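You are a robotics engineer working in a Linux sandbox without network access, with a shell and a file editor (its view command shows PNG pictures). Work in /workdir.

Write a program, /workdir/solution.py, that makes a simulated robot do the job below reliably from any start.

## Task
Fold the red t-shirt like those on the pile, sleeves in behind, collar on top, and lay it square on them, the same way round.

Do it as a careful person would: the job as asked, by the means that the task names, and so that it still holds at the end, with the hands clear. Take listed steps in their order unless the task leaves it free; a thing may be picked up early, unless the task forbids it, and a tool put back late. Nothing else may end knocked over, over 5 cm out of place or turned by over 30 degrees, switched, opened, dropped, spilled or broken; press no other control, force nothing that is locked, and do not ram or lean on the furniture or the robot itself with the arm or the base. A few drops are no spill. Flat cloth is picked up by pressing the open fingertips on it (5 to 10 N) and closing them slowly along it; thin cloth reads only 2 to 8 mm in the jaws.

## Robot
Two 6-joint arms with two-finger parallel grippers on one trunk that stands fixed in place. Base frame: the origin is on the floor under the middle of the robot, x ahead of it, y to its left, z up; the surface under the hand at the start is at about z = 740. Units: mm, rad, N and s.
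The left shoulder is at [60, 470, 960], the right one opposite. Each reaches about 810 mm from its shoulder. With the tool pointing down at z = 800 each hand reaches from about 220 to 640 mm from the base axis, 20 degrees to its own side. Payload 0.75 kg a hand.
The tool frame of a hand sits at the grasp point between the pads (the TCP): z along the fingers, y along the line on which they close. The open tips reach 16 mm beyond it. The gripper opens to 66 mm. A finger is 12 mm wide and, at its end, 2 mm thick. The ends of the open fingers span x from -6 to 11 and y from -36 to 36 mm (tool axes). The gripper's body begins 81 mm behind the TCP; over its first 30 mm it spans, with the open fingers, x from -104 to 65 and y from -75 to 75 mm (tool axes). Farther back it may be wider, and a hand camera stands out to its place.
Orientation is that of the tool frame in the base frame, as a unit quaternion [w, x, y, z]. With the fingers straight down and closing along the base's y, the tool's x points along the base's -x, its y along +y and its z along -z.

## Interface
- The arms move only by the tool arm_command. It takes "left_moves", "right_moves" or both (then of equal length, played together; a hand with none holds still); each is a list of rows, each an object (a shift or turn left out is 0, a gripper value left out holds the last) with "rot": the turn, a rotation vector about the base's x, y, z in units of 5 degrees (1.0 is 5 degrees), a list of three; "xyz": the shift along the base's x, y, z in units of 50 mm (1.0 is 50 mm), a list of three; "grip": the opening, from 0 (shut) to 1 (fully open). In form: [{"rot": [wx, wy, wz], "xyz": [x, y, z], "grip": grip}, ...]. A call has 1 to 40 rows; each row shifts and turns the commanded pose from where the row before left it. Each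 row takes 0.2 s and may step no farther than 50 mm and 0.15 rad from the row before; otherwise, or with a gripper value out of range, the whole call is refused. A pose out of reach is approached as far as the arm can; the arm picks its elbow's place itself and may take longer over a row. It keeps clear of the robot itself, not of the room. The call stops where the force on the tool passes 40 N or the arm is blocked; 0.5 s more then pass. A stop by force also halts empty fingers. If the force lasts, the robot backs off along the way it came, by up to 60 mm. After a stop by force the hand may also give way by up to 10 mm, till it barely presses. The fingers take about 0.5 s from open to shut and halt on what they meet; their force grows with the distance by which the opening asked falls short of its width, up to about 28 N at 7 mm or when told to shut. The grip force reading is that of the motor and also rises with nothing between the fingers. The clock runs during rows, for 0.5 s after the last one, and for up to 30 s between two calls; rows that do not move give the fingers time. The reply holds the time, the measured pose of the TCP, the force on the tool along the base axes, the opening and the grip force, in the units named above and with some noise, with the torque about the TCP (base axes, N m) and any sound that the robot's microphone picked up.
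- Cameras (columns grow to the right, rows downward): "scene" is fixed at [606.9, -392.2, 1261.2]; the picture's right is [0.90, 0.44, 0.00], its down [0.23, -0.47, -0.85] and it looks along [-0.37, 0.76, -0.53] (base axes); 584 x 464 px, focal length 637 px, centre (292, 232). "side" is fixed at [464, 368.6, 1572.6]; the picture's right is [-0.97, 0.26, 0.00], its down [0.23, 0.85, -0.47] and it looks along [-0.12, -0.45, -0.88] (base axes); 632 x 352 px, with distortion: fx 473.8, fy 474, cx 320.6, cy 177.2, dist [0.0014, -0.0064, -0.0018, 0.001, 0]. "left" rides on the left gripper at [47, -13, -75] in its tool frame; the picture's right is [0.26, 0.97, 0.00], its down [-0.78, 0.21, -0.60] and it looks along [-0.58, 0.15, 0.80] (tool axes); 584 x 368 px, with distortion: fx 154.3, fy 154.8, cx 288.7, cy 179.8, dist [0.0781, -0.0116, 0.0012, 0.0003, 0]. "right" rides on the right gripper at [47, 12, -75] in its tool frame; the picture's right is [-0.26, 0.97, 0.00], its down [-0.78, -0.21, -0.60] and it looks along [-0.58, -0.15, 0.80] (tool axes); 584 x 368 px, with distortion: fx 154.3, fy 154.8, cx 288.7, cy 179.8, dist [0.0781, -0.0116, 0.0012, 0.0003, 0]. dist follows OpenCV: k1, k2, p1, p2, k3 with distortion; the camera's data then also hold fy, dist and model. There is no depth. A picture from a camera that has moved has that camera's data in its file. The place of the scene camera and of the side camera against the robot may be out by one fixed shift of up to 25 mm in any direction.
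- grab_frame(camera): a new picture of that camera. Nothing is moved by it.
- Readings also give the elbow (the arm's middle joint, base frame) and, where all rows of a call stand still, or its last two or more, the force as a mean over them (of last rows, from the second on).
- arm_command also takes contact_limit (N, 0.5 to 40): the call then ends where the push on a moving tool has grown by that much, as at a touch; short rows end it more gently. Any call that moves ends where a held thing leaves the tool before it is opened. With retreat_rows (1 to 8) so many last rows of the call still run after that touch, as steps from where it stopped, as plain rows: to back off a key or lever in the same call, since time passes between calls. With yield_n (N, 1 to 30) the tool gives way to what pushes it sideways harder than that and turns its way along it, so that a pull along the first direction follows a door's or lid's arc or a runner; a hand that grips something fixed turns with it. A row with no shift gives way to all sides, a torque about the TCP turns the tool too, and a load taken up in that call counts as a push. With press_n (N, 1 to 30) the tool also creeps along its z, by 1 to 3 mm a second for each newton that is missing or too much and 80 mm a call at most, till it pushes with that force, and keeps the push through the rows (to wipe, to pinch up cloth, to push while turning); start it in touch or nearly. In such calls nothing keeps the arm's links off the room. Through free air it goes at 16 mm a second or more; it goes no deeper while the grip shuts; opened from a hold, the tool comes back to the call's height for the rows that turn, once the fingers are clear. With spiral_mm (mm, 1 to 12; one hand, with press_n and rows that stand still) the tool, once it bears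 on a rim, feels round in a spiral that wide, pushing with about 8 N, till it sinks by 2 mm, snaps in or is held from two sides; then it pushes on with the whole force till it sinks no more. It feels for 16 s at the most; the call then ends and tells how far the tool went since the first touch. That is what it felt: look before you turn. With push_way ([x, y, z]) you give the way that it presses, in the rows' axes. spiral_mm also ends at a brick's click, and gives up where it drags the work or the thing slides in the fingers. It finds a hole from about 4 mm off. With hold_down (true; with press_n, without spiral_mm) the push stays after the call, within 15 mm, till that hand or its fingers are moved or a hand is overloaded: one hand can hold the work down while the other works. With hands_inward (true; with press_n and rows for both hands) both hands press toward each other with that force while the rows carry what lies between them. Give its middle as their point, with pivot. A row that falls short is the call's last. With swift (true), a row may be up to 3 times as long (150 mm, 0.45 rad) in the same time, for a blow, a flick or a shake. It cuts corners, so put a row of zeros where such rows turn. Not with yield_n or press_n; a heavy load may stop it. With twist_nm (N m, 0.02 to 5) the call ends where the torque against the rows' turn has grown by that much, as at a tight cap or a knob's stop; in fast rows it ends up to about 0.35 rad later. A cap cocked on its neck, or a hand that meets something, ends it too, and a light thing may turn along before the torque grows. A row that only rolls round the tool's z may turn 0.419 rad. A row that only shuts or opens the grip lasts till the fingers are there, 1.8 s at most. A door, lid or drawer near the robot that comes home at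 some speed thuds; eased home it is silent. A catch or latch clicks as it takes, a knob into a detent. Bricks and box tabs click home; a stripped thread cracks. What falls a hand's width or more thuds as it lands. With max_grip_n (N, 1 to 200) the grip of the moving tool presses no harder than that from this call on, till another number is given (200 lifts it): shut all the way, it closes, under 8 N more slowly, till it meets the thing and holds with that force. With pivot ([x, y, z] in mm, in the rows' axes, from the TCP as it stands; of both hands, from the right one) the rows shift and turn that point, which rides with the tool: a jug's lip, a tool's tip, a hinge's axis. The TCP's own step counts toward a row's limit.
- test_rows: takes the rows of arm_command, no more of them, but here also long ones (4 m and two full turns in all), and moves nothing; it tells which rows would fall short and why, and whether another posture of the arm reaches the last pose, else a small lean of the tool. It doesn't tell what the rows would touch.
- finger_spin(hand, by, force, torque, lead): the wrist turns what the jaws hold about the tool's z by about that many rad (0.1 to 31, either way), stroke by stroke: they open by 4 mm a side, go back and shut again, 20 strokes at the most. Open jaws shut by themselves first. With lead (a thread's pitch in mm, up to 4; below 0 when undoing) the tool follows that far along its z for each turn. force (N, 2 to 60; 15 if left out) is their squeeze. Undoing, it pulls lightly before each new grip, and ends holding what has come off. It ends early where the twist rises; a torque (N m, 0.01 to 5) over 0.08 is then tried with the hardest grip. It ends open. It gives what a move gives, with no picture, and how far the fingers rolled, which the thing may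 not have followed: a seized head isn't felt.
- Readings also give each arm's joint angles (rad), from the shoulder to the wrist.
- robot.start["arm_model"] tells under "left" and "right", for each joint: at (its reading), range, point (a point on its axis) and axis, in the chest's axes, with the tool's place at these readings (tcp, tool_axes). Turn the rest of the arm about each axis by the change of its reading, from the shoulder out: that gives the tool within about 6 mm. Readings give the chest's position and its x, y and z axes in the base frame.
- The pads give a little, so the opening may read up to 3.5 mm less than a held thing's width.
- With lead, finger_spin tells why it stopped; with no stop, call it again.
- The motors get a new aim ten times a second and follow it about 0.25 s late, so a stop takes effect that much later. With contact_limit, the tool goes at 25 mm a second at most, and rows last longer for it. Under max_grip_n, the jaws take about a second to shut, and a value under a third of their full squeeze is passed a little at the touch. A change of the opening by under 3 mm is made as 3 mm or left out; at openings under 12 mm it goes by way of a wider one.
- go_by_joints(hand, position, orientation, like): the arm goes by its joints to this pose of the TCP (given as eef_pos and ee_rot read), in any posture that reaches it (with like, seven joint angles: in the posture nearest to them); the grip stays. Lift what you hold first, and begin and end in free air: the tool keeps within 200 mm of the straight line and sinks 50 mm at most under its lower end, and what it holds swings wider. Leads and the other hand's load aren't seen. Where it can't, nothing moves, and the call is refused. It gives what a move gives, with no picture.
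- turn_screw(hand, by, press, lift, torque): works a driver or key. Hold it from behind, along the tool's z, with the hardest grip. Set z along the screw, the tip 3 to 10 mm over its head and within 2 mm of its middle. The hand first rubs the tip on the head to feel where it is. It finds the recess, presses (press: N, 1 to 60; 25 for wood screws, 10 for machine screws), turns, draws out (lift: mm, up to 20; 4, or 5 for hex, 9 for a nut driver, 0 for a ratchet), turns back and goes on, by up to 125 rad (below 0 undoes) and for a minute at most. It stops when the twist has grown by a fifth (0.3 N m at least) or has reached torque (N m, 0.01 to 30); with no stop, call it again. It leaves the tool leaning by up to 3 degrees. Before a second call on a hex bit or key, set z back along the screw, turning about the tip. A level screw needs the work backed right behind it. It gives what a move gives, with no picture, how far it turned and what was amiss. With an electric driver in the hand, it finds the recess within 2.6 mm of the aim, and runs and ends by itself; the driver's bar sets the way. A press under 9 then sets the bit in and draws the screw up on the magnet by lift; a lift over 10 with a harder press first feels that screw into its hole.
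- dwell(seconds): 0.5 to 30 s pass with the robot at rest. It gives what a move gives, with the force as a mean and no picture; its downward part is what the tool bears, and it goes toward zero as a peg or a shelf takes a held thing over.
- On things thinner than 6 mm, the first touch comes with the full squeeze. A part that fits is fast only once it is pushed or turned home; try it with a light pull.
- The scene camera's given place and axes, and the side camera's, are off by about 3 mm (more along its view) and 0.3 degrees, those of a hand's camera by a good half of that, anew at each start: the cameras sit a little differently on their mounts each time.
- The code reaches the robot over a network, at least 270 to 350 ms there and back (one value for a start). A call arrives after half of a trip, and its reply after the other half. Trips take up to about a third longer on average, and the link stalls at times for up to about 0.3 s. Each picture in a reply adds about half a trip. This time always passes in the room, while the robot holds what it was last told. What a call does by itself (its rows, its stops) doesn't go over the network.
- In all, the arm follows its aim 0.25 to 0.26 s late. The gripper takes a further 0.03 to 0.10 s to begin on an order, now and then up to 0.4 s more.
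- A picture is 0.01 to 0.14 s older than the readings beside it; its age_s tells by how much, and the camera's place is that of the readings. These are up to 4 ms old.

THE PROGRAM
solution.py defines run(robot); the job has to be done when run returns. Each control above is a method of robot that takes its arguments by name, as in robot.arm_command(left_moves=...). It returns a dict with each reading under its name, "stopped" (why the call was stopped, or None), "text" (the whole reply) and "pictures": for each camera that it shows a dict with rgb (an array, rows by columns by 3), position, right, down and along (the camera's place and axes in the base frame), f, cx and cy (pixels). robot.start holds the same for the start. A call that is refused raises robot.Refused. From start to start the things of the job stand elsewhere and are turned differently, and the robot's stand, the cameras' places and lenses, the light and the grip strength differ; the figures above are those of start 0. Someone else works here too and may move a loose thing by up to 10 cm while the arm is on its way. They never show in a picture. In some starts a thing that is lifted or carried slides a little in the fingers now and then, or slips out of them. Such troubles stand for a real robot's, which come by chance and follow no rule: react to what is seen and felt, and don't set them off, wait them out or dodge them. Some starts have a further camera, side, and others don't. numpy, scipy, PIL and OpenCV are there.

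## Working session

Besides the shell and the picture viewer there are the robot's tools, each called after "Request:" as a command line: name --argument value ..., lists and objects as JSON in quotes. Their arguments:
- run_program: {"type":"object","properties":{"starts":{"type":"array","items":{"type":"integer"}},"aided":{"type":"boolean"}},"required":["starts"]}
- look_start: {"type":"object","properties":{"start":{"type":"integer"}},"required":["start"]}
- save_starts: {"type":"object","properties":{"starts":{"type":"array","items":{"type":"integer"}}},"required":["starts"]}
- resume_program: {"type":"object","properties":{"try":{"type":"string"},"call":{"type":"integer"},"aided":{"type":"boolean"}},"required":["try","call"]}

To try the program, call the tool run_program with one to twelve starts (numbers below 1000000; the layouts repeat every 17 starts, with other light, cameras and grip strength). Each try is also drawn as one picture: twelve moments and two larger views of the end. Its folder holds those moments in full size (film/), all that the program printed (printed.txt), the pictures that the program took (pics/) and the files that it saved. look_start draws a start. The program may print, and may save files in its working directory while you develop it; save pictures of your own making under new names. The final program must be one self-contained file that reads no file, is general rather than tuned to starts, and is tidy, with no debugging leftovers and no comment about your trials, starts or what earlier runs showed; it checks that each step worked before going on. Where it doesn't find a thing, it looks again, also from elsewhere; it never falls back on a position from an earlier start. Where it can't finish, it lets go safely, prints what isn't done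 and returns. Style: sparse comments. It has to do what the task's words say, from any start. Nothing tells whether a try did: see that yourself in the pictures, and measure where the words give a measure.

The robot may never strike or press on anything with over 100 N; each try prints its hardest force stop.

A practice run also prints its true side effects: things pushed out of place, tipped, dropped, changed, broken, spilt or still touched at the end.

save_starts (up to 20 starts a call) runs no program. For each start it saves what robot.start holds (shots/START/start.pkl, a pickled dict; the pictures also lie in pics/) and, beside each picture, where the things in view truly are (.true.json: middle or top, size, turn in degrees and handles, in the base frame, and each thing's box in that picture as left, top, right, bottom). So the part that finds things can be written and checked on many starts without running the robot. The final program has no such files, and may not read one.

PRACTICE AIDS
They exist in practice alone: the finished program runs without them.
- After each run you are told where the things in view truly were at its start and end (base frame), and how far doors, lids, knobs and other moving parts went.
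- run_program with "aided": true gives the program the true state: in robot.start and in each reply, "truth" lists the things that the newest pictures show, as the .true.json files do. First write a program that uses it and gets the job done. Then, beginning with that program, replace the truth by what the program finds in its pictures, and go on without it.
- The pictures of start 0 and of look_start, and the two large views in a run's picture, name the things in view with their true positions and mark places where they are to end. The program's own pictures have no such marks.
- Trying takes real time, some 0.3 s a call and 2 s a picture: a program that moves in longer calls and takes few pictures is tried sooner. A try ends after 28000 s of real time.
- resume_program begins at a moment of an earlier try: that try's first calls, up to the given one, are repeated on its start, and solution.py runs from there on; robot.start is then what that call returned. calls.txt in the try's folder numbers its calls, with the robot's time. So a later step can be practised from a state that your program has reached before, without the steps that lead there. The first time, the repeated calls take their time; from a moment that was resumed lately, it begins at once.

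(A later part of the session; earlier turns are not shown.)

```bash
cd /workdir && cat p_head.py p_arms.py p_dbg.py var.py
```

```text
import cv2
import numpy as np
from scipy.spatial.transform import Rotation as Rot, Slerp

TABLE = 740.
HANDS = ('left', 'right')
UP = np.array([0., 0., 1.])


def way(deg):
    return np.array([np.cos(np.radians(deg)), np.sin(np.radians(deg))])


def heading(d):
    return np.degrees(np.arctan2(d[1], d[0]))


def wrap(deg):
    return (deg + 180) % 360 - 180


def at(p, z):
    return np.array([p[0], p[1], z], float)


def to_base(points, pose):
    """pose is x, y, heading; points are (along, to the left)."""
    return np.asarray(points, float) @ np.array([way(pose[2]), way(pose[2] + 90)]) + pose[:2]


def to_own(points, pose):
    return (np.asarray(points, float) - pose[:2]) @ np.array([way(pose[2]), way(pose[2] + 90)]).T


SHOULDER = {'left': np.array([60., 470., 960.]), 'right': np.array([60., -470., 960.])}
SIDE = {'left': 1, 'right': -1}
OPEN = 66.


class Unfinished(Exception):
    pass


def pose(p, z, yaw, lean=(0., 0.)):
    """Fingers down and closing across `yaw`; `lean` is the way that they point, in degrees."""
    return np.r_[p[0], p[1], z, yaw, lean]


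def rotation(q):
    return (Rot.from_rotvec([q[5], -q[4], 0], degrees=True) * Rot.from_euler('z', q[3], degrees=True)
            * Rot.from_quat([0, 1, 0, 0]))


def by_fingertips(q):
    """The pose that has the fingertips where q has the TCP."""
    return q - np.r_[rotation(q).apply([0, 0, 16]), 0, 0, 0]


def stretch(hand, q):
    return np.linalg.norm(q[:3] - rotation(q).apply([0, 0, 200]) - SHOULDER[hand])


def in_reach(hand, q):
    """The pose, leaned outward as far as the arm needs it."""
    q = q.copy()
    while stretch(hand, q) > 592 and np.hypot(*q[4:]) < (50 if q[2] < TABLE + 150 else 70):
        q[4:] += way(heading(q[:3] - SHOULDER[hand]))
    return q


class Arms:
    def __init__(self, robot):
        self.robot = robot
        self.reply = robot.start
        self.aim = {h: self.read(h) for h in HANDS}

    def read(self, hand, near_yaw=0.):
        turn = Rot.from_quat(np.roll(self.reply[hand + '_ee_rot'], -1))
        z = turn.apply(UP)
        lean = np.degrees(np.arctan2(np.hypot(*z[:2]), -z[2])) * way(heading(z))
        rest = turn.inv() * rotation(np.r_[0, 0, 0, near_yaw, lean])
        return np.r_[self.reply[hand + '_eef_pos'], near_yaw + rest.as_rotvec(degrees=True)[2], lean]

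    def wrist(self, hand):
        """The TCP, and the axes of the link before the last joint: the readings' error is steady in these."""
        model = self.robot.start['arm_model'][hand]
        roll = self.reply[hand + '_joint angles'][-1] * np.sign(np.dot(model['axis'][-1], model['tool_axes'][2]))
        return self.read(hand)[:3], (rotation(self.read(hand)) * Rot.from_euler('z', -roll)).as_matrix().T

    def width(self, hand):
        return self.reply[hand + '_gripper_width']

    def settle(self, hands):
        """Counts the next rows from where the hands are read, which makes up for sag and creep."""
        for hand in hands:
            self.aim[hand] = self.read(hand, self.aim[hand][3])

    def play(self, paths, **options):
        """paths: hand -> list of (pose, opening or None). False if the robot stopped on the way."""
        for first in range(0, max(map(len, paths.values())), 40):
            moves = {}
            for hand, path in paths.items():
                rows = moves[hand + '_moves'] = []
                for q, opening in path[first:first + 40]:
                    turn = rotation(q) * rotation(self.aim[hand]).inv()
                    rows.append({'xyz': ((q - self.aim[hand])[:3] / 50).tolist(),
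                                 'rot': (turn.as_rotvec(degrees=True) / 5).tolist()})
                    if opening is not None:
                        rows[-1]['grip'] = float(opening / OPEN)
                    self.aim[hand] = q
            try:
                self.reply = self.robot.arm_command(**moves, **options)
            except self.robot.Refused as why:
                self.reply = {**self.robot.dwell(seconds=.5), 'stopped': str(why)}
            trace_move(self, paths)
            if self.reply.get('stopped') or 'press_n' in options:
                self.settle(paths)
            if self.reply.get('stopped'):
                return False
        return True

    def move(self, stops, speed=240., opening=None, wait=0, rest=0, late=0., **options):
        """stops: list of {hand: pose}; the hands pass them together, easing in and out."""
        lines = {h: np.array([self.aim[h]] + [in_reach(h, s[h]) for s in stops]) for h in stops[0]}
        legs = np.max([np.maximum(np.linalg.norm(d[:, :3], axis=1) / speed, np.linalg.norm(d[:, 3:], axis=1) / 40)
                       for d in (np.diff(line, axis=0) for line in lines.values())], 0)
        clock = np.r_[0, np.cumsum(legs + 1e-4)]
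        count = int(np.ceil(clock[-1] / .2)) + 2
        pace = np.minimum(np.minimum(np.arange(count), np.arange(count)[::-1]) + .5, 2)
        times = np.r_[np.zeros(wait), np.cumsum(pace) / pace.sum(), np.ones(rest)] * clock[-1]
        return self.play({h: [(np.array([np.interp(t, clock, c) for c in line.T]),
                               opening if t >= late * clock[-1] else None) for t in times]
                          for h, line in lines.items()}, **options)

    def carry(self, stops, speed, retreat=0.):
        """Moves held cloth. If it slips out within the first `retreat` of the way, the hands go back. True if held."""
        hands = list(stops[0])
        line = [self.shifted(hands, 0 * UP)] + stops
        passed = 0
        for _ in range(3):
            through = self.move(line[passed + 1:], speed)
            held = all(self.width(h) > 1.2 for h in hands)
            if through:
                break
            points = np.array([stop['left'][:3] for stop in line[passed:]])
            gaps = np.linalg.norm(points - self.aim['left'][:3], axis=1)
            passed += np.argmin(gaps[:-1] + gaps[1:] - np.linalg.norm(np.diff(points, axis=0), axis=1))
            if not held and passed < retreat * len(stops):
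                self.move(line[passed::-1], 150)
                break
        return held

    def shifted(self, hands, shift):
        return {h: self.aim[h] + np.r_[shift, 0, 0, 0] for h in hands}

    def travel(self, goal, opening=None, rest=0):
        """Through free air, clear of the pile."""
        high = lambda q, z: np.r_[q[:2], max(q[2], z), q[3:]]
        stops = [{h: high(self.aim[h], TABLE + 115) for h in goal}, {h: high(goal[h], TABLE + 115) for h in goal}, goal]
        for _ in range(2):
            if self.move(stops, opening=opening, rest=rest, late=.6):
                return
        raise Unfinished('the arm is blocked on its way')

    def hover(self, goal, opening):
        self.travel(goal, opening)
        self.settle(goal)

    def let_go(self, hands, opening=26.):
        self.play({h: [(self.aim[h] + np.r_[0, 0, dz, 0, 0, 0], opening) for dz in (.5, 1, 1)] for h in hands})
        self.move([self.shifted(hands, 70 * UP)])

    def withdraw(self):
        """Sets down what is still held and takes the hands clear."""
        holding = [h for h in HANDS if 1.2 < self.width(h) < 14]
        if holding:
            self.move([{h: np.r_[self.aim[h][:2], TABLE + 30, self.aim[h][3:]] for h in holding}], 100, contact_limit=15)
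            self.let_go(holding, 40.)
        self.move([{h: np.r_[q[:2], max(q[2], TABLE + 200), q[3:]] for h, q in self.aim.items()}])


import time,sys
np.set_printoptions(suppress=True,precision=1,linewidth=220)
def LOG(*a):
    with open('log.txt','a') as f: print(*a,file=f)
T=dict(w1=(92,95),w2=(91,93),half=46,cut=242,xtaut=2,xop=60.,xspeed=240,xlay=((155,262,25),(117,238,25),(34,205,22),(-42,140,16),(-91,52,8)),du=0,dv=0,pstep=7,snap=1,pats=(),patz=20,patop=20.,back1=150,over1=45,over2=0,
       dragv=-55,dragn=16,curve=5.,axle=1.7,slip=.2,lean=(10,18),tipz=10,reach=(126,112),pspeed=100,flush=1,short=5)
T0=time.time()
STARTX={452:0,339:1,375:2,387:3,386:5,404:7,349:8,382:9,446:11,422:12,354:13,447:14,352:15,431:16}
def startno(robot):
    x,y,z=robot.start['left_eef_pos']
    if int(x)==364: return 4 if y<300 else 6
    if int(x)==452 and y<350: return 10
    return STARTX.get(int(x),-1)
def trace_start(robot):
    n=startno(robot);T.update(VAR.get(n,{}));LOG('LAYOUT',n,VAR.get(n,{}),'cams',list(robot.start['pictures']))
def trace_move(A,paths):
    r=A.reply;f=sys._getframe(2)
    while f.f_code.co_name in('move','play','travel','carry'): f=f.f_back
    s=f"  {f.f_code.co_name:12s} t={r['clock']} real={time.time()-T0:.0f} {r.get('stopped') or ''}"
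    for h in paths:
        q=A.read(h,A.aim[h][3]);s+=f" | {h[0]} {q[:3]} e{(q-A.aim[h])[:3]} Fz {r[h+'_ft_force'][2]} w {r[h+'_gripper_width']} {r[h+'_finger_force']}"
    x=r.get('text','').split('chest axes')[-1].split('\n',1)[1:]
    LOG(s,*[t.replace('\n',' ')[:300] for t in x if t.strip() and not r.get('stopped')])
def trace_snap(J,cams=('side','scene')):
    for c in cams:
        r=J.robot.grab_frame(camera=c if c in J.robot.start['pictures'] else 'scene')
    for t in r.get('truth') or []:
        LOG('  TRUTH',{k:v for k,v in t.items() if k not in('box','size','tilt','foot_top_z')})
_vi=View.__init__
def _vinit(s,c,p,m=None): _vi(s,c,p,m);s.rgb=np.asarray(p['rgb'])[...,::-1].copy()
View.__init__=_vinit
NP=[0]
def merged(views,polys,c,z,name,r=300,s=1.):
    if views[0] is None: return
    X,Y=np.meshgrid(np.arange(c[0]+r,c[0]-r,-s),np.arange(c[1]+r,c[1]-r,-s),indexing='ij');P=np.dstack([X,Y]).astype(float);acc=0;w=1e-9
    for v in views:
        k=v.sample(cv2.erode(cv2.dilate(v.cloth|v.bare,disc(5)),disc(7)),P,z)+1e-4*v.sample(np.ones_like(v.cloth),P,z)
        k=(k*(abs(v.origin[2]-z)/np.linalg.norm(np.dstack([P,0*X+z])-v.origin,axis=2))**12*(1 if v.camera in HANDS else .3))[...,None];acc=acc+k*v.sample(v.rgb,P,z);w=w+k
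    im=(acc/w).astype('u1')
    for p in polys: cv2.polylines(im,[np.c_[(c[1]+r-p[:,1])/s,(c[0]+r-p[:,0])/s].astype('i4')],True,(0,255,0))
    cv2.imwrite(f'm{NP[0]:02d}_{name}.png',im);NP[0]+=1
def trace_shirt(J,tag,*q):
    merged(sys._getframe(1).f_locals['views'],[shirt_outline(J.shirt,J.folds)],J.shirt,745,f'f{J.folds}',300,1.25)
    LOG('SHIRT',tag,J.folds,J.shirt,np.round(q,2).tolist(),'','table',J.eyes.table);trace_snap(J,('side',))
def truth_piles(J):
    out={}
    for c in ('side','scene'):
        if c not in J.robot.start['pictures'] or len(out)==2: continue
        for t in J.robot.grab_frame(camera=c).get('truth') or []:
            if t['name'].startswith('folded'): out['top' if t['centre'][2]>762 else 'bot']=[*t['centre'][:2],t['yaw']+90]
    return out
def trace_pile(J,pile,views,*q):
    LOG('PILE',pile,np.round(q,2).tolist(),'truth',truth_piles(J));merged(views[:1],[pile_outline(pile)],pile,780,'pile',180,1.)
def trace_push(J,p): LOG('PUSHED',p)
def trace_end(J,V,over):
    merged(V[:1],[pile_outline(J.eyes.pile)],J.eyes.pile,797,'end',180,.75);LOG('  trace_end over',over,'stray',J.eyes.stray(V));trace_snap(J,('side',))


VAR={4:dict(pats=(70,5,-70)),9:dict(pats=(70,5,-70),flush=0),12:dict(pats=(70,5,-70)),2:dict(flush=0),14:dict(dragn=22),7:dict(dragn=10),16:dict(dragn=10)}
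```

```bash
cd /workdir && cat p_eyes.py
```

```text
class Eyes:
    """Corrects each picture's pose by the table's edges, and fits outlines to the cloth."""

    def __init__(self):
        self.mounts = {}
        self.table = None
        self.pile = None

    def adjust(self, views, things, widths, first=False, other=None):
        """things: name -> (shape, spread, outline, heights). Edges nearer to `other` are left out. Returns the shapes."""
        values, priors, terms = {'table': self.table}, {}, []
        if first:
            priors['table'] = self.table, [200, 200, 200, 200, 5]
        for name, (shape, spread, _, _) in things.items():
            values[name], priors[name] = shape, (shape, spread)
        for i, view in enumerate(views):
            on_hand = view.camera in HANDS
            mount = values[view.camera] = self.mounts.setdefault(view.camera, np.zeros(6))
            if first:
                priors[view.camera] = 0, np.repeat([3.5, 2.5] if on_hand else [.25, 12], 3)
            values[i], priors[i] = view.slip - mount, (0, np.repeat([.7, 2] if on_hand else [.03, .3], 3))
            top = table_outline(self.table)
            rim = view.rim[view.miss(view.rim, top, [TABLE - 20]) > view.miss(view.rim, top, [TABLE])]
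            terms.append((lambda m, s, t, v=view, r=rim: v.miss(r, table_outline(t), [TABLE], m + s),
                          [view.camera, i, 'table']))
            for name, (shape, _, outline, heights) in things.items():
                limit = 45 * view.scale(view.edge)
                if other:
                    limit = np.minimum(limit, np.abs(view.miss(view.edge, *other)))
                rays = view.edge[np.abs(view.miss(view.edge, outline(shape), heights)) < limit]
                terms.append((lambda m, s, x, v=view, r=rays, o=outline, h=heights: v.miss(r, o(x), h, m + s),
                              [view.camera, i, name]))
        solve(values, priors, terms, widths)
        self.table = values['table']
        for i, view in enumerate(views):
            self.mounts[view.camera] = values[view.camera]
            view.slip = values[view.camera] + values[i]
        return [values[name] for name in things]

    def calibrate(self, views):
        rim = np.vstack([v.land(v.rim, TABLE) for v in views])
        if len(rim) < 60:
            return False
        self.table = np.r_[np.percentile(rim, [6, 94], axis=0).T.ravel(), 0]
        self.adjust(views, {}, [40, 30, 20, 15, 10], first=True)
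        self.adjust(views, {}, [10, 6, 4, 3, 2], first=True)
        return True

    def register(self, views):
        for view in views:
            view.slip = self.mounts.get(view.camera, np.zeros(6))
        self.adjust(views, {}, [8, 4, 2])

    def find_shirt(self, views, guess, folds, turn=30, radius=160, first=False):
        """The fitted shape, and Chart.check of it."""
        heights = (TABLE + 4, TABLE + 9) if folds else FLAT
        outline = lambda shape: shirt_outline(shape, folds)
        chart = Chart(views, self.table, np.mean(heights))
        pile = None if self.pile is None else (pile_outline(self.pile), PILE_SIDES)
        if pile:
            chart.clear(pile_outline(self.pile + np.r_[0, 0, 0, 20, 20]))
        shape = chart.search(outline, guess, np.arange(-turn, turn + 1, 5), radius)
        spread = [50, 50, 10, 3 if folds else .01] + [20] * 6
        shape, = self.adjust(views, {'shirt': (shape, spread, outline, heights)}, [16, 12, 8, 6, 4, 3, 3], first, pile)
        return shape, chart.check(outline(shape))

    def find_pile(self, views, shirt):
        """The pile's shape, headed to its collar, and Chart.check of it. `shirt` is its polygon, or None if it is on top."""
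        heights = PILE_SIDES if shirt is not None else (PILE_SIDES[0], PILE_TOP + 15)
        chart = Chart(views, self.table, heights[1] - 5)
        if shirt is not None:
            chart.clear(shirt)
        if self.pile is not None:
            shape = chart.search(pile_outline, np.r_[self.pile[:3], FOLDED], np.arange(-36, 37, 4), 400)
        else:
            shape = chart.search(pile_outline, np.r_[0, 0, 0, FOLDED], np.arange(-90, 90, 6), np.inf)
            # The print runs lengthwise and lies away from the collar.
            ink = Chart(views, self.table, PILE_TOP).ink * chart.mask(pile_outline(shape))
            if ink.sum() < 10:
                return shape, (0, 0, 0)
            offset = to_own(np.average(chart.points.reshape(-1, 2), 0, ink.ravel()), shape)
            shape[2] = wrap(shape[2] + 90 * np.round(heading(-offset) / 90))
        shape, = self.adjust(views, {'pile': (shape, [50, 50, 10, 8, 8], pile_outline, heights)}, [8, 5, 4, 3, 2, 2],
                             other=None if shirt is None else (shirt, FLAT))
        return shape, chart.check(pile_outline(shape))

    def overhang(self, views):
        """By how much cloth passes the pile's far, left, near and right side. None if a side is out of sight."""
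        points = np.vstack([to_own(v.land(v.edge, PILE_TOP + 10), self.pile) for v in views if v.camera in HANDS])
        half = self.pile[3:5] / 2
        over = []
        for axis, sign in ((0, 1), (1, 1), (0, -1), (1, -1)):
            out = sign * points[:, axis] - half[axis]
            out = out[(out > -40) & (out < 260) & (np.abs(points[:, 1 - axis]) < half[1 - axis] - 30)]
            if len(out) < 4:
                return None
            over.append(np.median(out))
        return np.array(over)

    def stray(self, views):
        """The area of cloth on the table that is well away from the pile (cm2)."""
        chart = Chart(views, self.table, TABLE + 20)
        chart.clear(pile_outline(self.pile + np.r_[0, 0, 0, 160, 160]))
        return (chart.value > .6).sum() * chart.CELL ** 2 / 100
```

```bash
cd /workdir && cat p_seg.py p_view.py p_shape.py
```

```text
def disc(n):
    return cv2.getStructuringElement(cv2.MORPH_ELLIPSE, (n, n))


def filled(mask, least):
    out = np.zeros_like(mask)
    for c in cv2.findContours(mask, cv2.RETR_EXTERNAL, cv2.CHAIN_APPROX_NONE)[0]:
        if cv2.contourArea(c) >= least:
            cv2.drawContours(out, [c], 0, 1, -1)
    return out


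def segment(rgb):
    """Masks of red cloth, of the print on it and of the bare table."""
    f = cv2.GaussianBlur(rgb.astype('f4'), (0, 0), .7) + 6
    hue = np.dstack([np.log(f[..., 0] / f[..., 1]), np.log(f[..., 1] / f[..., 2])])
    a, b = hue[..., 0], hue[..., 1]
    lit = f.max(2) > 40
    seed = cv2.morphologyEx((lit & (a - b > .33) & (a > .33)).astype('u1'), cv2.MORPH_OPEN, disc(5))
    none = np.zeros_like(seed)
    if seed.sum() < 200:
        return none, none, none
    red = np.median(hue[seed > 0], 0)
    ring = (cv2.dilate(seed, disc(31)) > cv2.dilate(filled(seed, 0), disc(7))) & lit & (b > red[1] + .14)
    if ring.sum() < 100:
        return none, none, none
    wood = np.median(hue[ring], 0)
    share = (hue - wood) @ (red - wood) / ((red - wood) @ (red - wood))
    cloth = cv2.morphologyEx((lit & (share > .5)).astype('u1'), cv2.MORPH_OPEN, disc(3))
    whole = filled(cloth, 150)
    woody = lit & (a + b > wood.sum() - .2) & (b > wood[1] - .13)
    pale = (f[..., 1] > 1.5 * np.median(f[..., 1][seed > 0])) & (share < .5)
    enclosed = cv2.morphologyEx(whole, cv2.MORPH_CLOSE, disc(25)) > 0
    cream = cv2.morphologyEx((enclosed & pale & ~woody).astype('u1'), cv2.MORPH_OPEN, disc(3))
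    whole = filled(whole | cream, 150)
    ink = whole & pale
    bare = cv2.morphologyEx((woody & (whole == 0)).astype('u1'), cv2.MORPH_OPEN, disc(3))
    count, label = cv2.connectedComponents(cv2.morphologyEx(bare | whole, cv2.MORPH_CLOSE, disc(5)))
    bare &= np.isin(label, label[cv2.erode(seed, disc(5)) > 0]).astype('u1')
    return whole, ink, bare


def border(mask, keep, step=4):
    """Points of the mask's outline where `keep` holds, away from the picture's rim."""
    out = [np.zeros((0, 2))]
    for c in cv2.findContours(mask, cv2.RETR_EXTERNAL, cv2.CHAIN_APPROX_NONE)[0]:
        c = c[:, 0]
        if len(c) > 40:
            t = (np.roll(c, -3, 0) - np.roll(c, 3, 0)).astype(float)
            normal = np.c_[-t[:, 1], t[:, 0]] / (np.hypot(*t.T)[:, None] + 1e-9)
            ok = keep[c[:, 1], c[:, 0]] & (c > 2).all(1) & (c < np.array(mask.shape[::-1]) - 3).all(1)
            out.append((c + .5 * normal)[ok][::step])
    return np.vstack(out)


def outside(points, polygon):
    """Signed distance from an anticlockwise polygon, positive outside."""
    e = np.roll(polygon, -1, 0) - polygon
    x, y = points[:, :1] - polygon[:, 0], points[:, 1:] - polygon[:, 1]
    t = np.clip((x * e[:, 0] + y * e[:, 1]) / ((e * e).sum(1) + 1e-9), 0, 1)
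    dist = np.sqrt(((x - t * e[:, 0]) ** 2 + (y - t * e[:, 1]) ** 2).min(1))
    crossed = ((y < 0) != (y < e[:, 1])) & ((x * e[:, 1] - y * e[:, 0]) * e[:, 1] < 0)
    return np.where(crossed.sum(1) % 2, -dist, dist)


class View:
    """One picture as rays. `slip` corrects its pose: a turn (degrees) about the mount's pivot and axes, and a shift."""

    def __init__(self, camera, picture, mount=None):
        self.camera = camera
        self.origin = np.array(picture['position'], float)
        u, _, v = np.linalg.svd([picture['right'], picture['down'], picture['along']])
        self.axes = u @ v
        self.pivot, self.mount_axes = mount or (self.origin, self.axes)
        f = picture['f']
        self.lens = np.array([[f, 0, picture['cx']], [0, picture.get('fy', f), picture['cy']], [0, 0, 1.]])
        self.dist = np.array(picture.get('dist', [0] * 5), float)
        self.slip = np.zeros(6)
        self.cloth, self.ink, self.bare = segment(np.asarray(picture['rgb']))
        step = 4 if camera in HANDS else 7
        self.edge = self.rays(border(self.cloth, cv2.dilate(self.bare, disc(7)) > 0, step))
        top = cv2.morphologyEx(self.bare | self.cloth, cv2.MORPH_CLOSE, disc(5))
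        rim = self.rays(border(top, cv2.dilate(self.cloth, disc(9)) == 0, step))
        if len(rim) > 10:
            flat = lambda d: (d @ self.axes.T)[:, :2] / (d @ self.axes[2])[:, None] * f
            every = flat(self.rays(border(top, np.ones_like(top, bool), 1))).astype('f4')
            rim = rim[outside(flat(rim), cv2.convexHull(every)[:, 0].astype(float)) > -5]
        self.rim = rim[rim[:, 2] < -.25]

    def rays(self, pixels):
        if not len(pixels):
            return np.zeros((0, 3))
        n = cv2.undistortPointsIter(pixels.reshape(-1, 1, 2).astype(float), self.lens, self.dist,
                                    None, None, (cv2.TERM_CRITERIA_COUNT, 25, 0))[:, 0]
        d = np.c_[n, np.ones(len(n))] @ self.axes
        return d / np.linalg.norm(d, axis=1)[:, None]

    def corrected(self, slip):
        turn = Rot.from_rotvec(np.radians(slip[:3]) @ self.mount_axes).as_matrix()
        return turn, self.pivot + turn @ (self.origin - self.pivot) + slip[3:]

    def land(self, rays, z, slip=None):
        turn, o = self.corrected(self.slip if slip is None else slip)
        d = rays @ turn.T
        return o[:2] + d[:, :2] * ((z - o[2]) / np.minimum(d[:, 2], -.02))[:, None]

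    def scale(self, rays):
        """Pixels to the millimetre where these rays land."""
        return min(self.lens[0, 0], 250) * np.abs(rays[:, 2]) ** 1.5 / (self.origin[2] - TABLE)

    def miss(self, rays, polygon, heights, slip=None):
        """By how many pixels the rays pass outside the polygon, drawn up between these heights."""
        return np.min([outside(self.land(rays, z, slip), polygon) for z in heights], 0) * self.scale(rays)

    def sample(self, image, points, z):
        """The image at these places; 0 where they are out of sight."""
        turn, o = self.corrected(self.slip)
        d = (np.dstack([points, np.full(points.shape[:2], z)]) - o) @ turn @ self.axes.T
        x, y = (d[..., i] / np.maximum(d[..., 2], 1e-3) for i in (0, 1))
        r = np.minimum(x * x + y * y, 6)
        k1, k2, p1, p2, k3 = self.dist
        s = 1 + r * (k1 + r * (k2 + r * k3))
        u = (x * s + 2 * p1 * x * y + p2 * (r + 2 * x * x)) * self.lens[0, 0] + self.lens[0, 2]
        v = (y * s + 2 * p2 * x * y + p1 * (r + 2 * y * y)) * self.lens[1, 1] + self.lens[1, 2]
        return cv2.remap(image.astype('f4'), np.where(r < 5.5, u, -9).astype('f4'), v.astype('f4'), cv2.INTER_LINEAR)


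def solve(values, priors, terms, widths):
    """Robust Gauss-Newton. values: name -> array; priors: name -> (mean, spread); terms: (function, names)."""
    index, size = {}, 0
    for name in priors:
        index[name] = np.arange(size, size + len(values[name]))
        size += len(values[name])
    for width in widths:
        lhs, rhs = np.zeros((size, size)), np.zeros(size)
        for name, (mean, spread) in priors.items():
            weight = 1 / np.asarray(spread, float) ** 2
            lhs[index[name], index[name]] += weight
            rhs[index[name]] += weight * (mean - values[name])
        for function, names in terms:
            args = [values[n] for n in names]
            r = function(*args)
            free = [(i, j) for i, n in enumerate(names) if n in priors for j in range(len(args[i]))]
            if not len(r) or not free:
                continue
            slope = np.array([function(*args[:i], args[i] + .05 * np.eye(len(args[i]))[j], *args[i + 1:]) - r
                              for i, j in free]) / .05
            where = np.array([index[names[i]][j] for i, j in free])
            weighted = slope / (1 + (r / width) ** 2) ** 2 / max(width, 2) ** 2
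            lhs[np.ix_(where, where)] += weighted @ slope.T
            rhs[where] -= weighted @ r
        step = np.linalg.solve(lhs, rhs)
        for name in priors:
            values[name] = values[name] + step[index[name]]
    return values


# Half of the flat shirt's outline: along from the hem, and across from the centre line.
HALF = np.array([(0, 179), (290, 179), (275, 218), (376, 280), (449, 153), (480, 70), (492, 58), (480, 32),
                 (476, 0)], float)
MIDDLE = 240.
FOLDED = (230., 205.)
PILE_TOP = TABLE + 42
PILE_SIDES = (TABLE + 10, PILE_TOP - 10)
FLAT = (TABLE + 3,)


def shirt_outline(shape, folds):
    """shape: pose of the middle, where the near end lies, and three half widths of each folded side."""
    sides = []
    for widths, folded in ((shape[4:7], folds > 0), (shape[7:10], folds > 1)):
        side = HALF
        if folded:
            shoulder = np.interp(widths[2], HALF[5:2:-1, 1], HALF[5:2:-1, 0])
            side = np.vstack([np.c_[np.linspace(shape[3], shoulder, 3), widths], HALF[5:]])
        sides.append(side - (MIDDLE, 0))
    return to_base(np.vstack([sides[1] * (1, -1), sides[0][-2::-1]]), shape)


def pile_outline(shape):
    """shape: pose, length, width."""
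    a, b = shape[3] / 2, shape[4] / 2
    half = np.array([(-a, b - 12), (0, b), (a - 25, b), (a, b - 15)])
    return to_base(np.vstack([half * (1, -1), half[::-1]]), shape)


def table_outline(t):
    """t: near, far, right and left edge, and the turn."""
    return to_base([(t[0], t[2]), (t[1], t[2]), (t[1], t[3]), (t[0], t[3])], np.array([0, 0, t[4]]))


class Chart:
    """The views merged from above: cloth counts 1, bare table -1, what is unseen 0."""
    CELL = 5.

    def __init__(self, views, table, z):
        self.corner = table_outline(table).min(0) - 40
        x, y = (np.arange(a, b + 40, self.CELL) for a, b in zip(self.corner, table_outline(table).max(0)))
        self.points = np.dstack(np.meshgrid(x, y, indexing='ij'))
        cloth = sum(v.sample(v.cloth, self.points, z) for v in views)
        bare = sum(v.sample(v.bare, self.points, z) for v in views)
        self.value = ((cloth - bare) / np.maximum(cloth + bare, 1)).astype('f4')
        self.ink = sum(v.sample(v.ink, self.points, z) for v in views) / np.maximum(cloth, 1)

    def fill(self, polygon, size, corner):
        mask = np.zeros(size, 'u1')
        cv2.fillPoly(mask, [np.round((polygon - corner)[:, ::-1] / self.CELL * 8).astype('i4')], 1, shift=3)
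        return mask

    def mask(self, polygon):
        return self.fill(polygon, self.value.shape, self.corner)

    def clear(self, polygon):
        self.value[cv2.dilate(self.mask(polygon), disc(7)) > 0] *= 0

    def search(self, outline, shape, turns, radius):
        """The shape, shifted and turned to where it matches best."""
        best, found = -np.inf, shape
        far = np.linalg.norm(self.points - shape[:2], axis=2) > radius
        for turn in turns:
            polygon = outline(np.r_[0, 0, shape[2] + turn, shape[3:]])
            n = int(np.abs(polygon).max() / self.CELL) + 7
            inside = self.fill(polygon, (2 * n + 1, 2 * n + 1), -n * self.CELL)
            score = cv2.filter2D(self.value, -1, 2. * inside - cv2.dilate(inside, disc(11)),
                                 borderType=cv2.BORDER_CONSTANT)
            score[far] = -np.inf
            k = np.unravel_index(score.argmax(), score.shape)
            if score[k] > best:
                best, found = score[k], np.r_[self.points[k], shape[2] + turn, shape[3:]]
        return found

    def check(self, polygon):
        """The share of the polygon that was seen, the share of that which is cloth, and cloth around it (cm2)."""
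        mask = self.mask(polygon)
        inside = self.value[mask > 0]
        seen = np.abs(inside) > .3
        around = cv2.dilate(mask, disc(31)) > cv2.dilate(mask, disc(7))
        return (seen.mean(), (inside > .3).sum() / max(seen.sum(), 1),
                (self.value[around] > .6).sum() * self.CELL ** 2 / 100)
```

```bash
cd /workdir && cat oc.py stage.py endv.py dry.py; ls runs | tail -15; ls runs/022_start1
```

```text
import sys,re,glob,numpy as np
np.set_printoptions(suppress=True,precision=0,linewidth=220)
run=int(sys.argv[1])
for d in sorted(glob.glob(f'runs/{run:03d}_start*'),key=lambda d:int(d.split('start')[1])):
    L=open(d+'/log.txt').read().split('\n');print('==',d.split('start')[1],L[0].split('{')[-1].split('}')[0].replace("'",'').replace(' ',''));tag=None;out={};p0=None;tp=None
    for l in L:
        if 'NOT DONE' in l or ('stopped' in l and 'pinch' not in l): print('   !',l[:170])
        if "TRUTH {'name': 'folded" in l:
            t=eval(l[8:])
            if t['centre'][2]>765: tp=np.r_[t['centre'][:2],t['yaw']+90];p0=tp if p0 is None else p0
        if l.startswith('PILE'): pile=np.array(l.split('[')[1].split(']')[0].split(),float)
        if l.startswith('SHIRT'):
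            fr=np.array(l.split('[')[1].split(']')[0].split(),float);tag='f'+l.split()[2]
            if tag<'f2': tag=None
        if 'trace_end' in l: tag='end';fr=tp if tp is not None else pile;ov=l[16:]
        if tag and "TRUTH {'name': 'red" in l:
            t=eval(l[8:]);a=np.radians(fr[2]);R=np.array([[np.cos(a),np.sin(a)],[-np.sin(a),np.cos(a)]])
            o=lambda c:np.c_[(np.array(c)[:,:2]-fr[:2])@R.T,np.array(c)[:,2]-740].round().astype(int)
            c=o(t['own_corners']);b=np.array(sorted(o(t['corners']).tolist()));n=sorted(b[:2].tolist(),key=lambda q:-q[1]);f=sorted(b[2:].tolist(),key=lambda q:-q[1]);k=o([t['neck']])[0]
            s=f"hem {c[0,1]:4d}{c[1,1]:4d} slv {c[2,1]:4d}{c[3,1]:4d} near {n[0][1]:4d}{n[1][1]:5d} ={n[0][1]-n[1][1]} far {f[0][1]:4d}{f[1][1]:5d} ={f[0][1]-f[1][1]}"
            if tag!='f2': s+=f" | u near {n[0][0]} {n[1][0]} far {f[0][0]} {f[1][0]} hem {c[0,0]} {c[1,0]} neck {k[0]},{k[1]} top {t['top_z']-740:.0f} zmin {min(c[:,2].min(),b[:,2].min())}"
            if tag=='end': s+=f" pile {tp-p0 if tp is not None else ''}{ov}"
            out[tag+('2' if tag=='end' and 'end' in out else '')]=s;tag=None
    for k,s in out.items(): print('  ',k.ljust(4),s)
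import sys,glob,cv2,numpy as np
from mont import mont
# stage.py run starts|all pattern cols width [last]
run,ss,pat,cols,w=sys.argv[1:6]
ds=sorted(glob.glob(f'runs/{int(run):03d}_start*'),key=lambda d:int(d.split('start')[1])) if ss=='all' else [f'runs/{int(run):03d}_start{s}' for s in ss.split(',')]
fs=[]
for d in ds:
    for p in pat.split(','):
        p,*i=p.split(':');g=sorted(glob.glob(f'{d}/m*_{p}.png'))
        if i: fs+=[g[int(i[0])] if g else None]
        else: fs+=g
mont([f or np.zeros((50,50,3),'u1') for f in fs],'v/a.png',int(cols),int(w),labels=[f.split('start')[1][:-4] if f else '' for f in fs])
import sys,glob,re,os,cv2,numpy as np
from vis import *
from mont import mont
# endv.py run : close-ups of the last side and scene pictures around the pile
run=int(sys.argv[1]);ims=[];lab=[];N=330
for d in sorted(glob.glob(f'runs/{run:03d}_start*'),key=lambda d:int(d.split('start')[1])):
    L=[l for l in open(d+'/log.txt') if l.startswith('PILE')]
    x,y=[float(t) for t in L[-1].split('[')[1].split(']')[0].split()[:2]]
    for cam in ('left','side','scene'):
        P=sorted(glob.glob(f'{d}/pics/*_{cam}.png'))
        if not P: ims.append(np.zeros((N,N,3),'u1'));lab.append('');continue
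        g=P[-1];p=load(g);C=np.array([x,y,785],float);u,v=proj(p,C);R=p['f']*175/np.linalg.norm(C-p['position'])
        M=np.array([[2*R/N,0,u-R],[0,2*R/N,v-R]],float);ims.append(cv2.warpAffine(p['rgb'][...,::-1].copy(),M,(N,N),flags=cv2.INTER_CUBIC|cv2.WARP_INVERSE_MAP));lab.append(d.split('start')[1]+' '+cam)
mont(ims,'v/a.png',6,N,lab)
"kinematic dry run with ideal perception"
import sys,kin,pickle,importlib.util,numpy as np,io,contextlib
sp=importlib.util.spec_from_file_location('s','solution.py');m=importlib.util.module_from_spec(sp);sp.loader.exec_module(m)
from t_per import truepile
n=int(sys.argv[1]);st=pickle.load(open(f'shots/{n}/start.pkl','rb'));st['stopped']=None
for h in m.HANDS: st[h+'_gripper_width']=8.
F=kin.Fake(st);pl=truepile(n)[0] if n!=13 else np.array([470,555,15.])
m.LOG=lambda *a:print(*[str(x)[:110] for x in a]) if a and ('t=' in str(a[0]) or a[0] in('PILE','HOME')) else None
m.View=lambda *a:None
F.grab_frame=lambda camera:{'pictures':{camera:None}}
S0=np.array(eval(sys.argv[2]) if len(sys.argv)>2 else [492,129,10.])
E=m.Eyes;E.calibrate=lambda s,v:setattr(s,"table",np.array([185,873,-199,738,0.])) or True;E.register=lambda s,v:None
E.find_shirt=lambda s,v,g,f,*a:(np.r_[S0,g[3:]] if len(a)==3 else g.copy(),(1,1,0))
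E.find_pile=lambda s,v,sh:(np.r_[pl,230,205] if s.pile is None else s.pile,(1,1,0))
E.overhang=lambda s,v:np.zeros(4);E.stray=lambda s,v:0;m.Job.disturbed=lambda s:False
m.run(F)
021_start7
021_start8
021_start9
022_start0
022_start1
022_start11
022_start12
022_start14
022_start16
022_start2
022_start4
022_start5
022_start7
022_start8
022_start9
calls.txt
film
film.png
log.txt
m00_f0.png
m01_pile.png
m02_pile.png
m03_f0.png
m04_f1.png
m05_f2.png
m06_f2.png
m07_f2.png
m08_pile.png
m09_pile.png
m10_pile.png
m11_pile.png
m12_pile.png
m13_f2.png
m14_end.png
m15_pile.png
m16_pile.png
m17_pile.png
pics
printed.txt
solution.py
```

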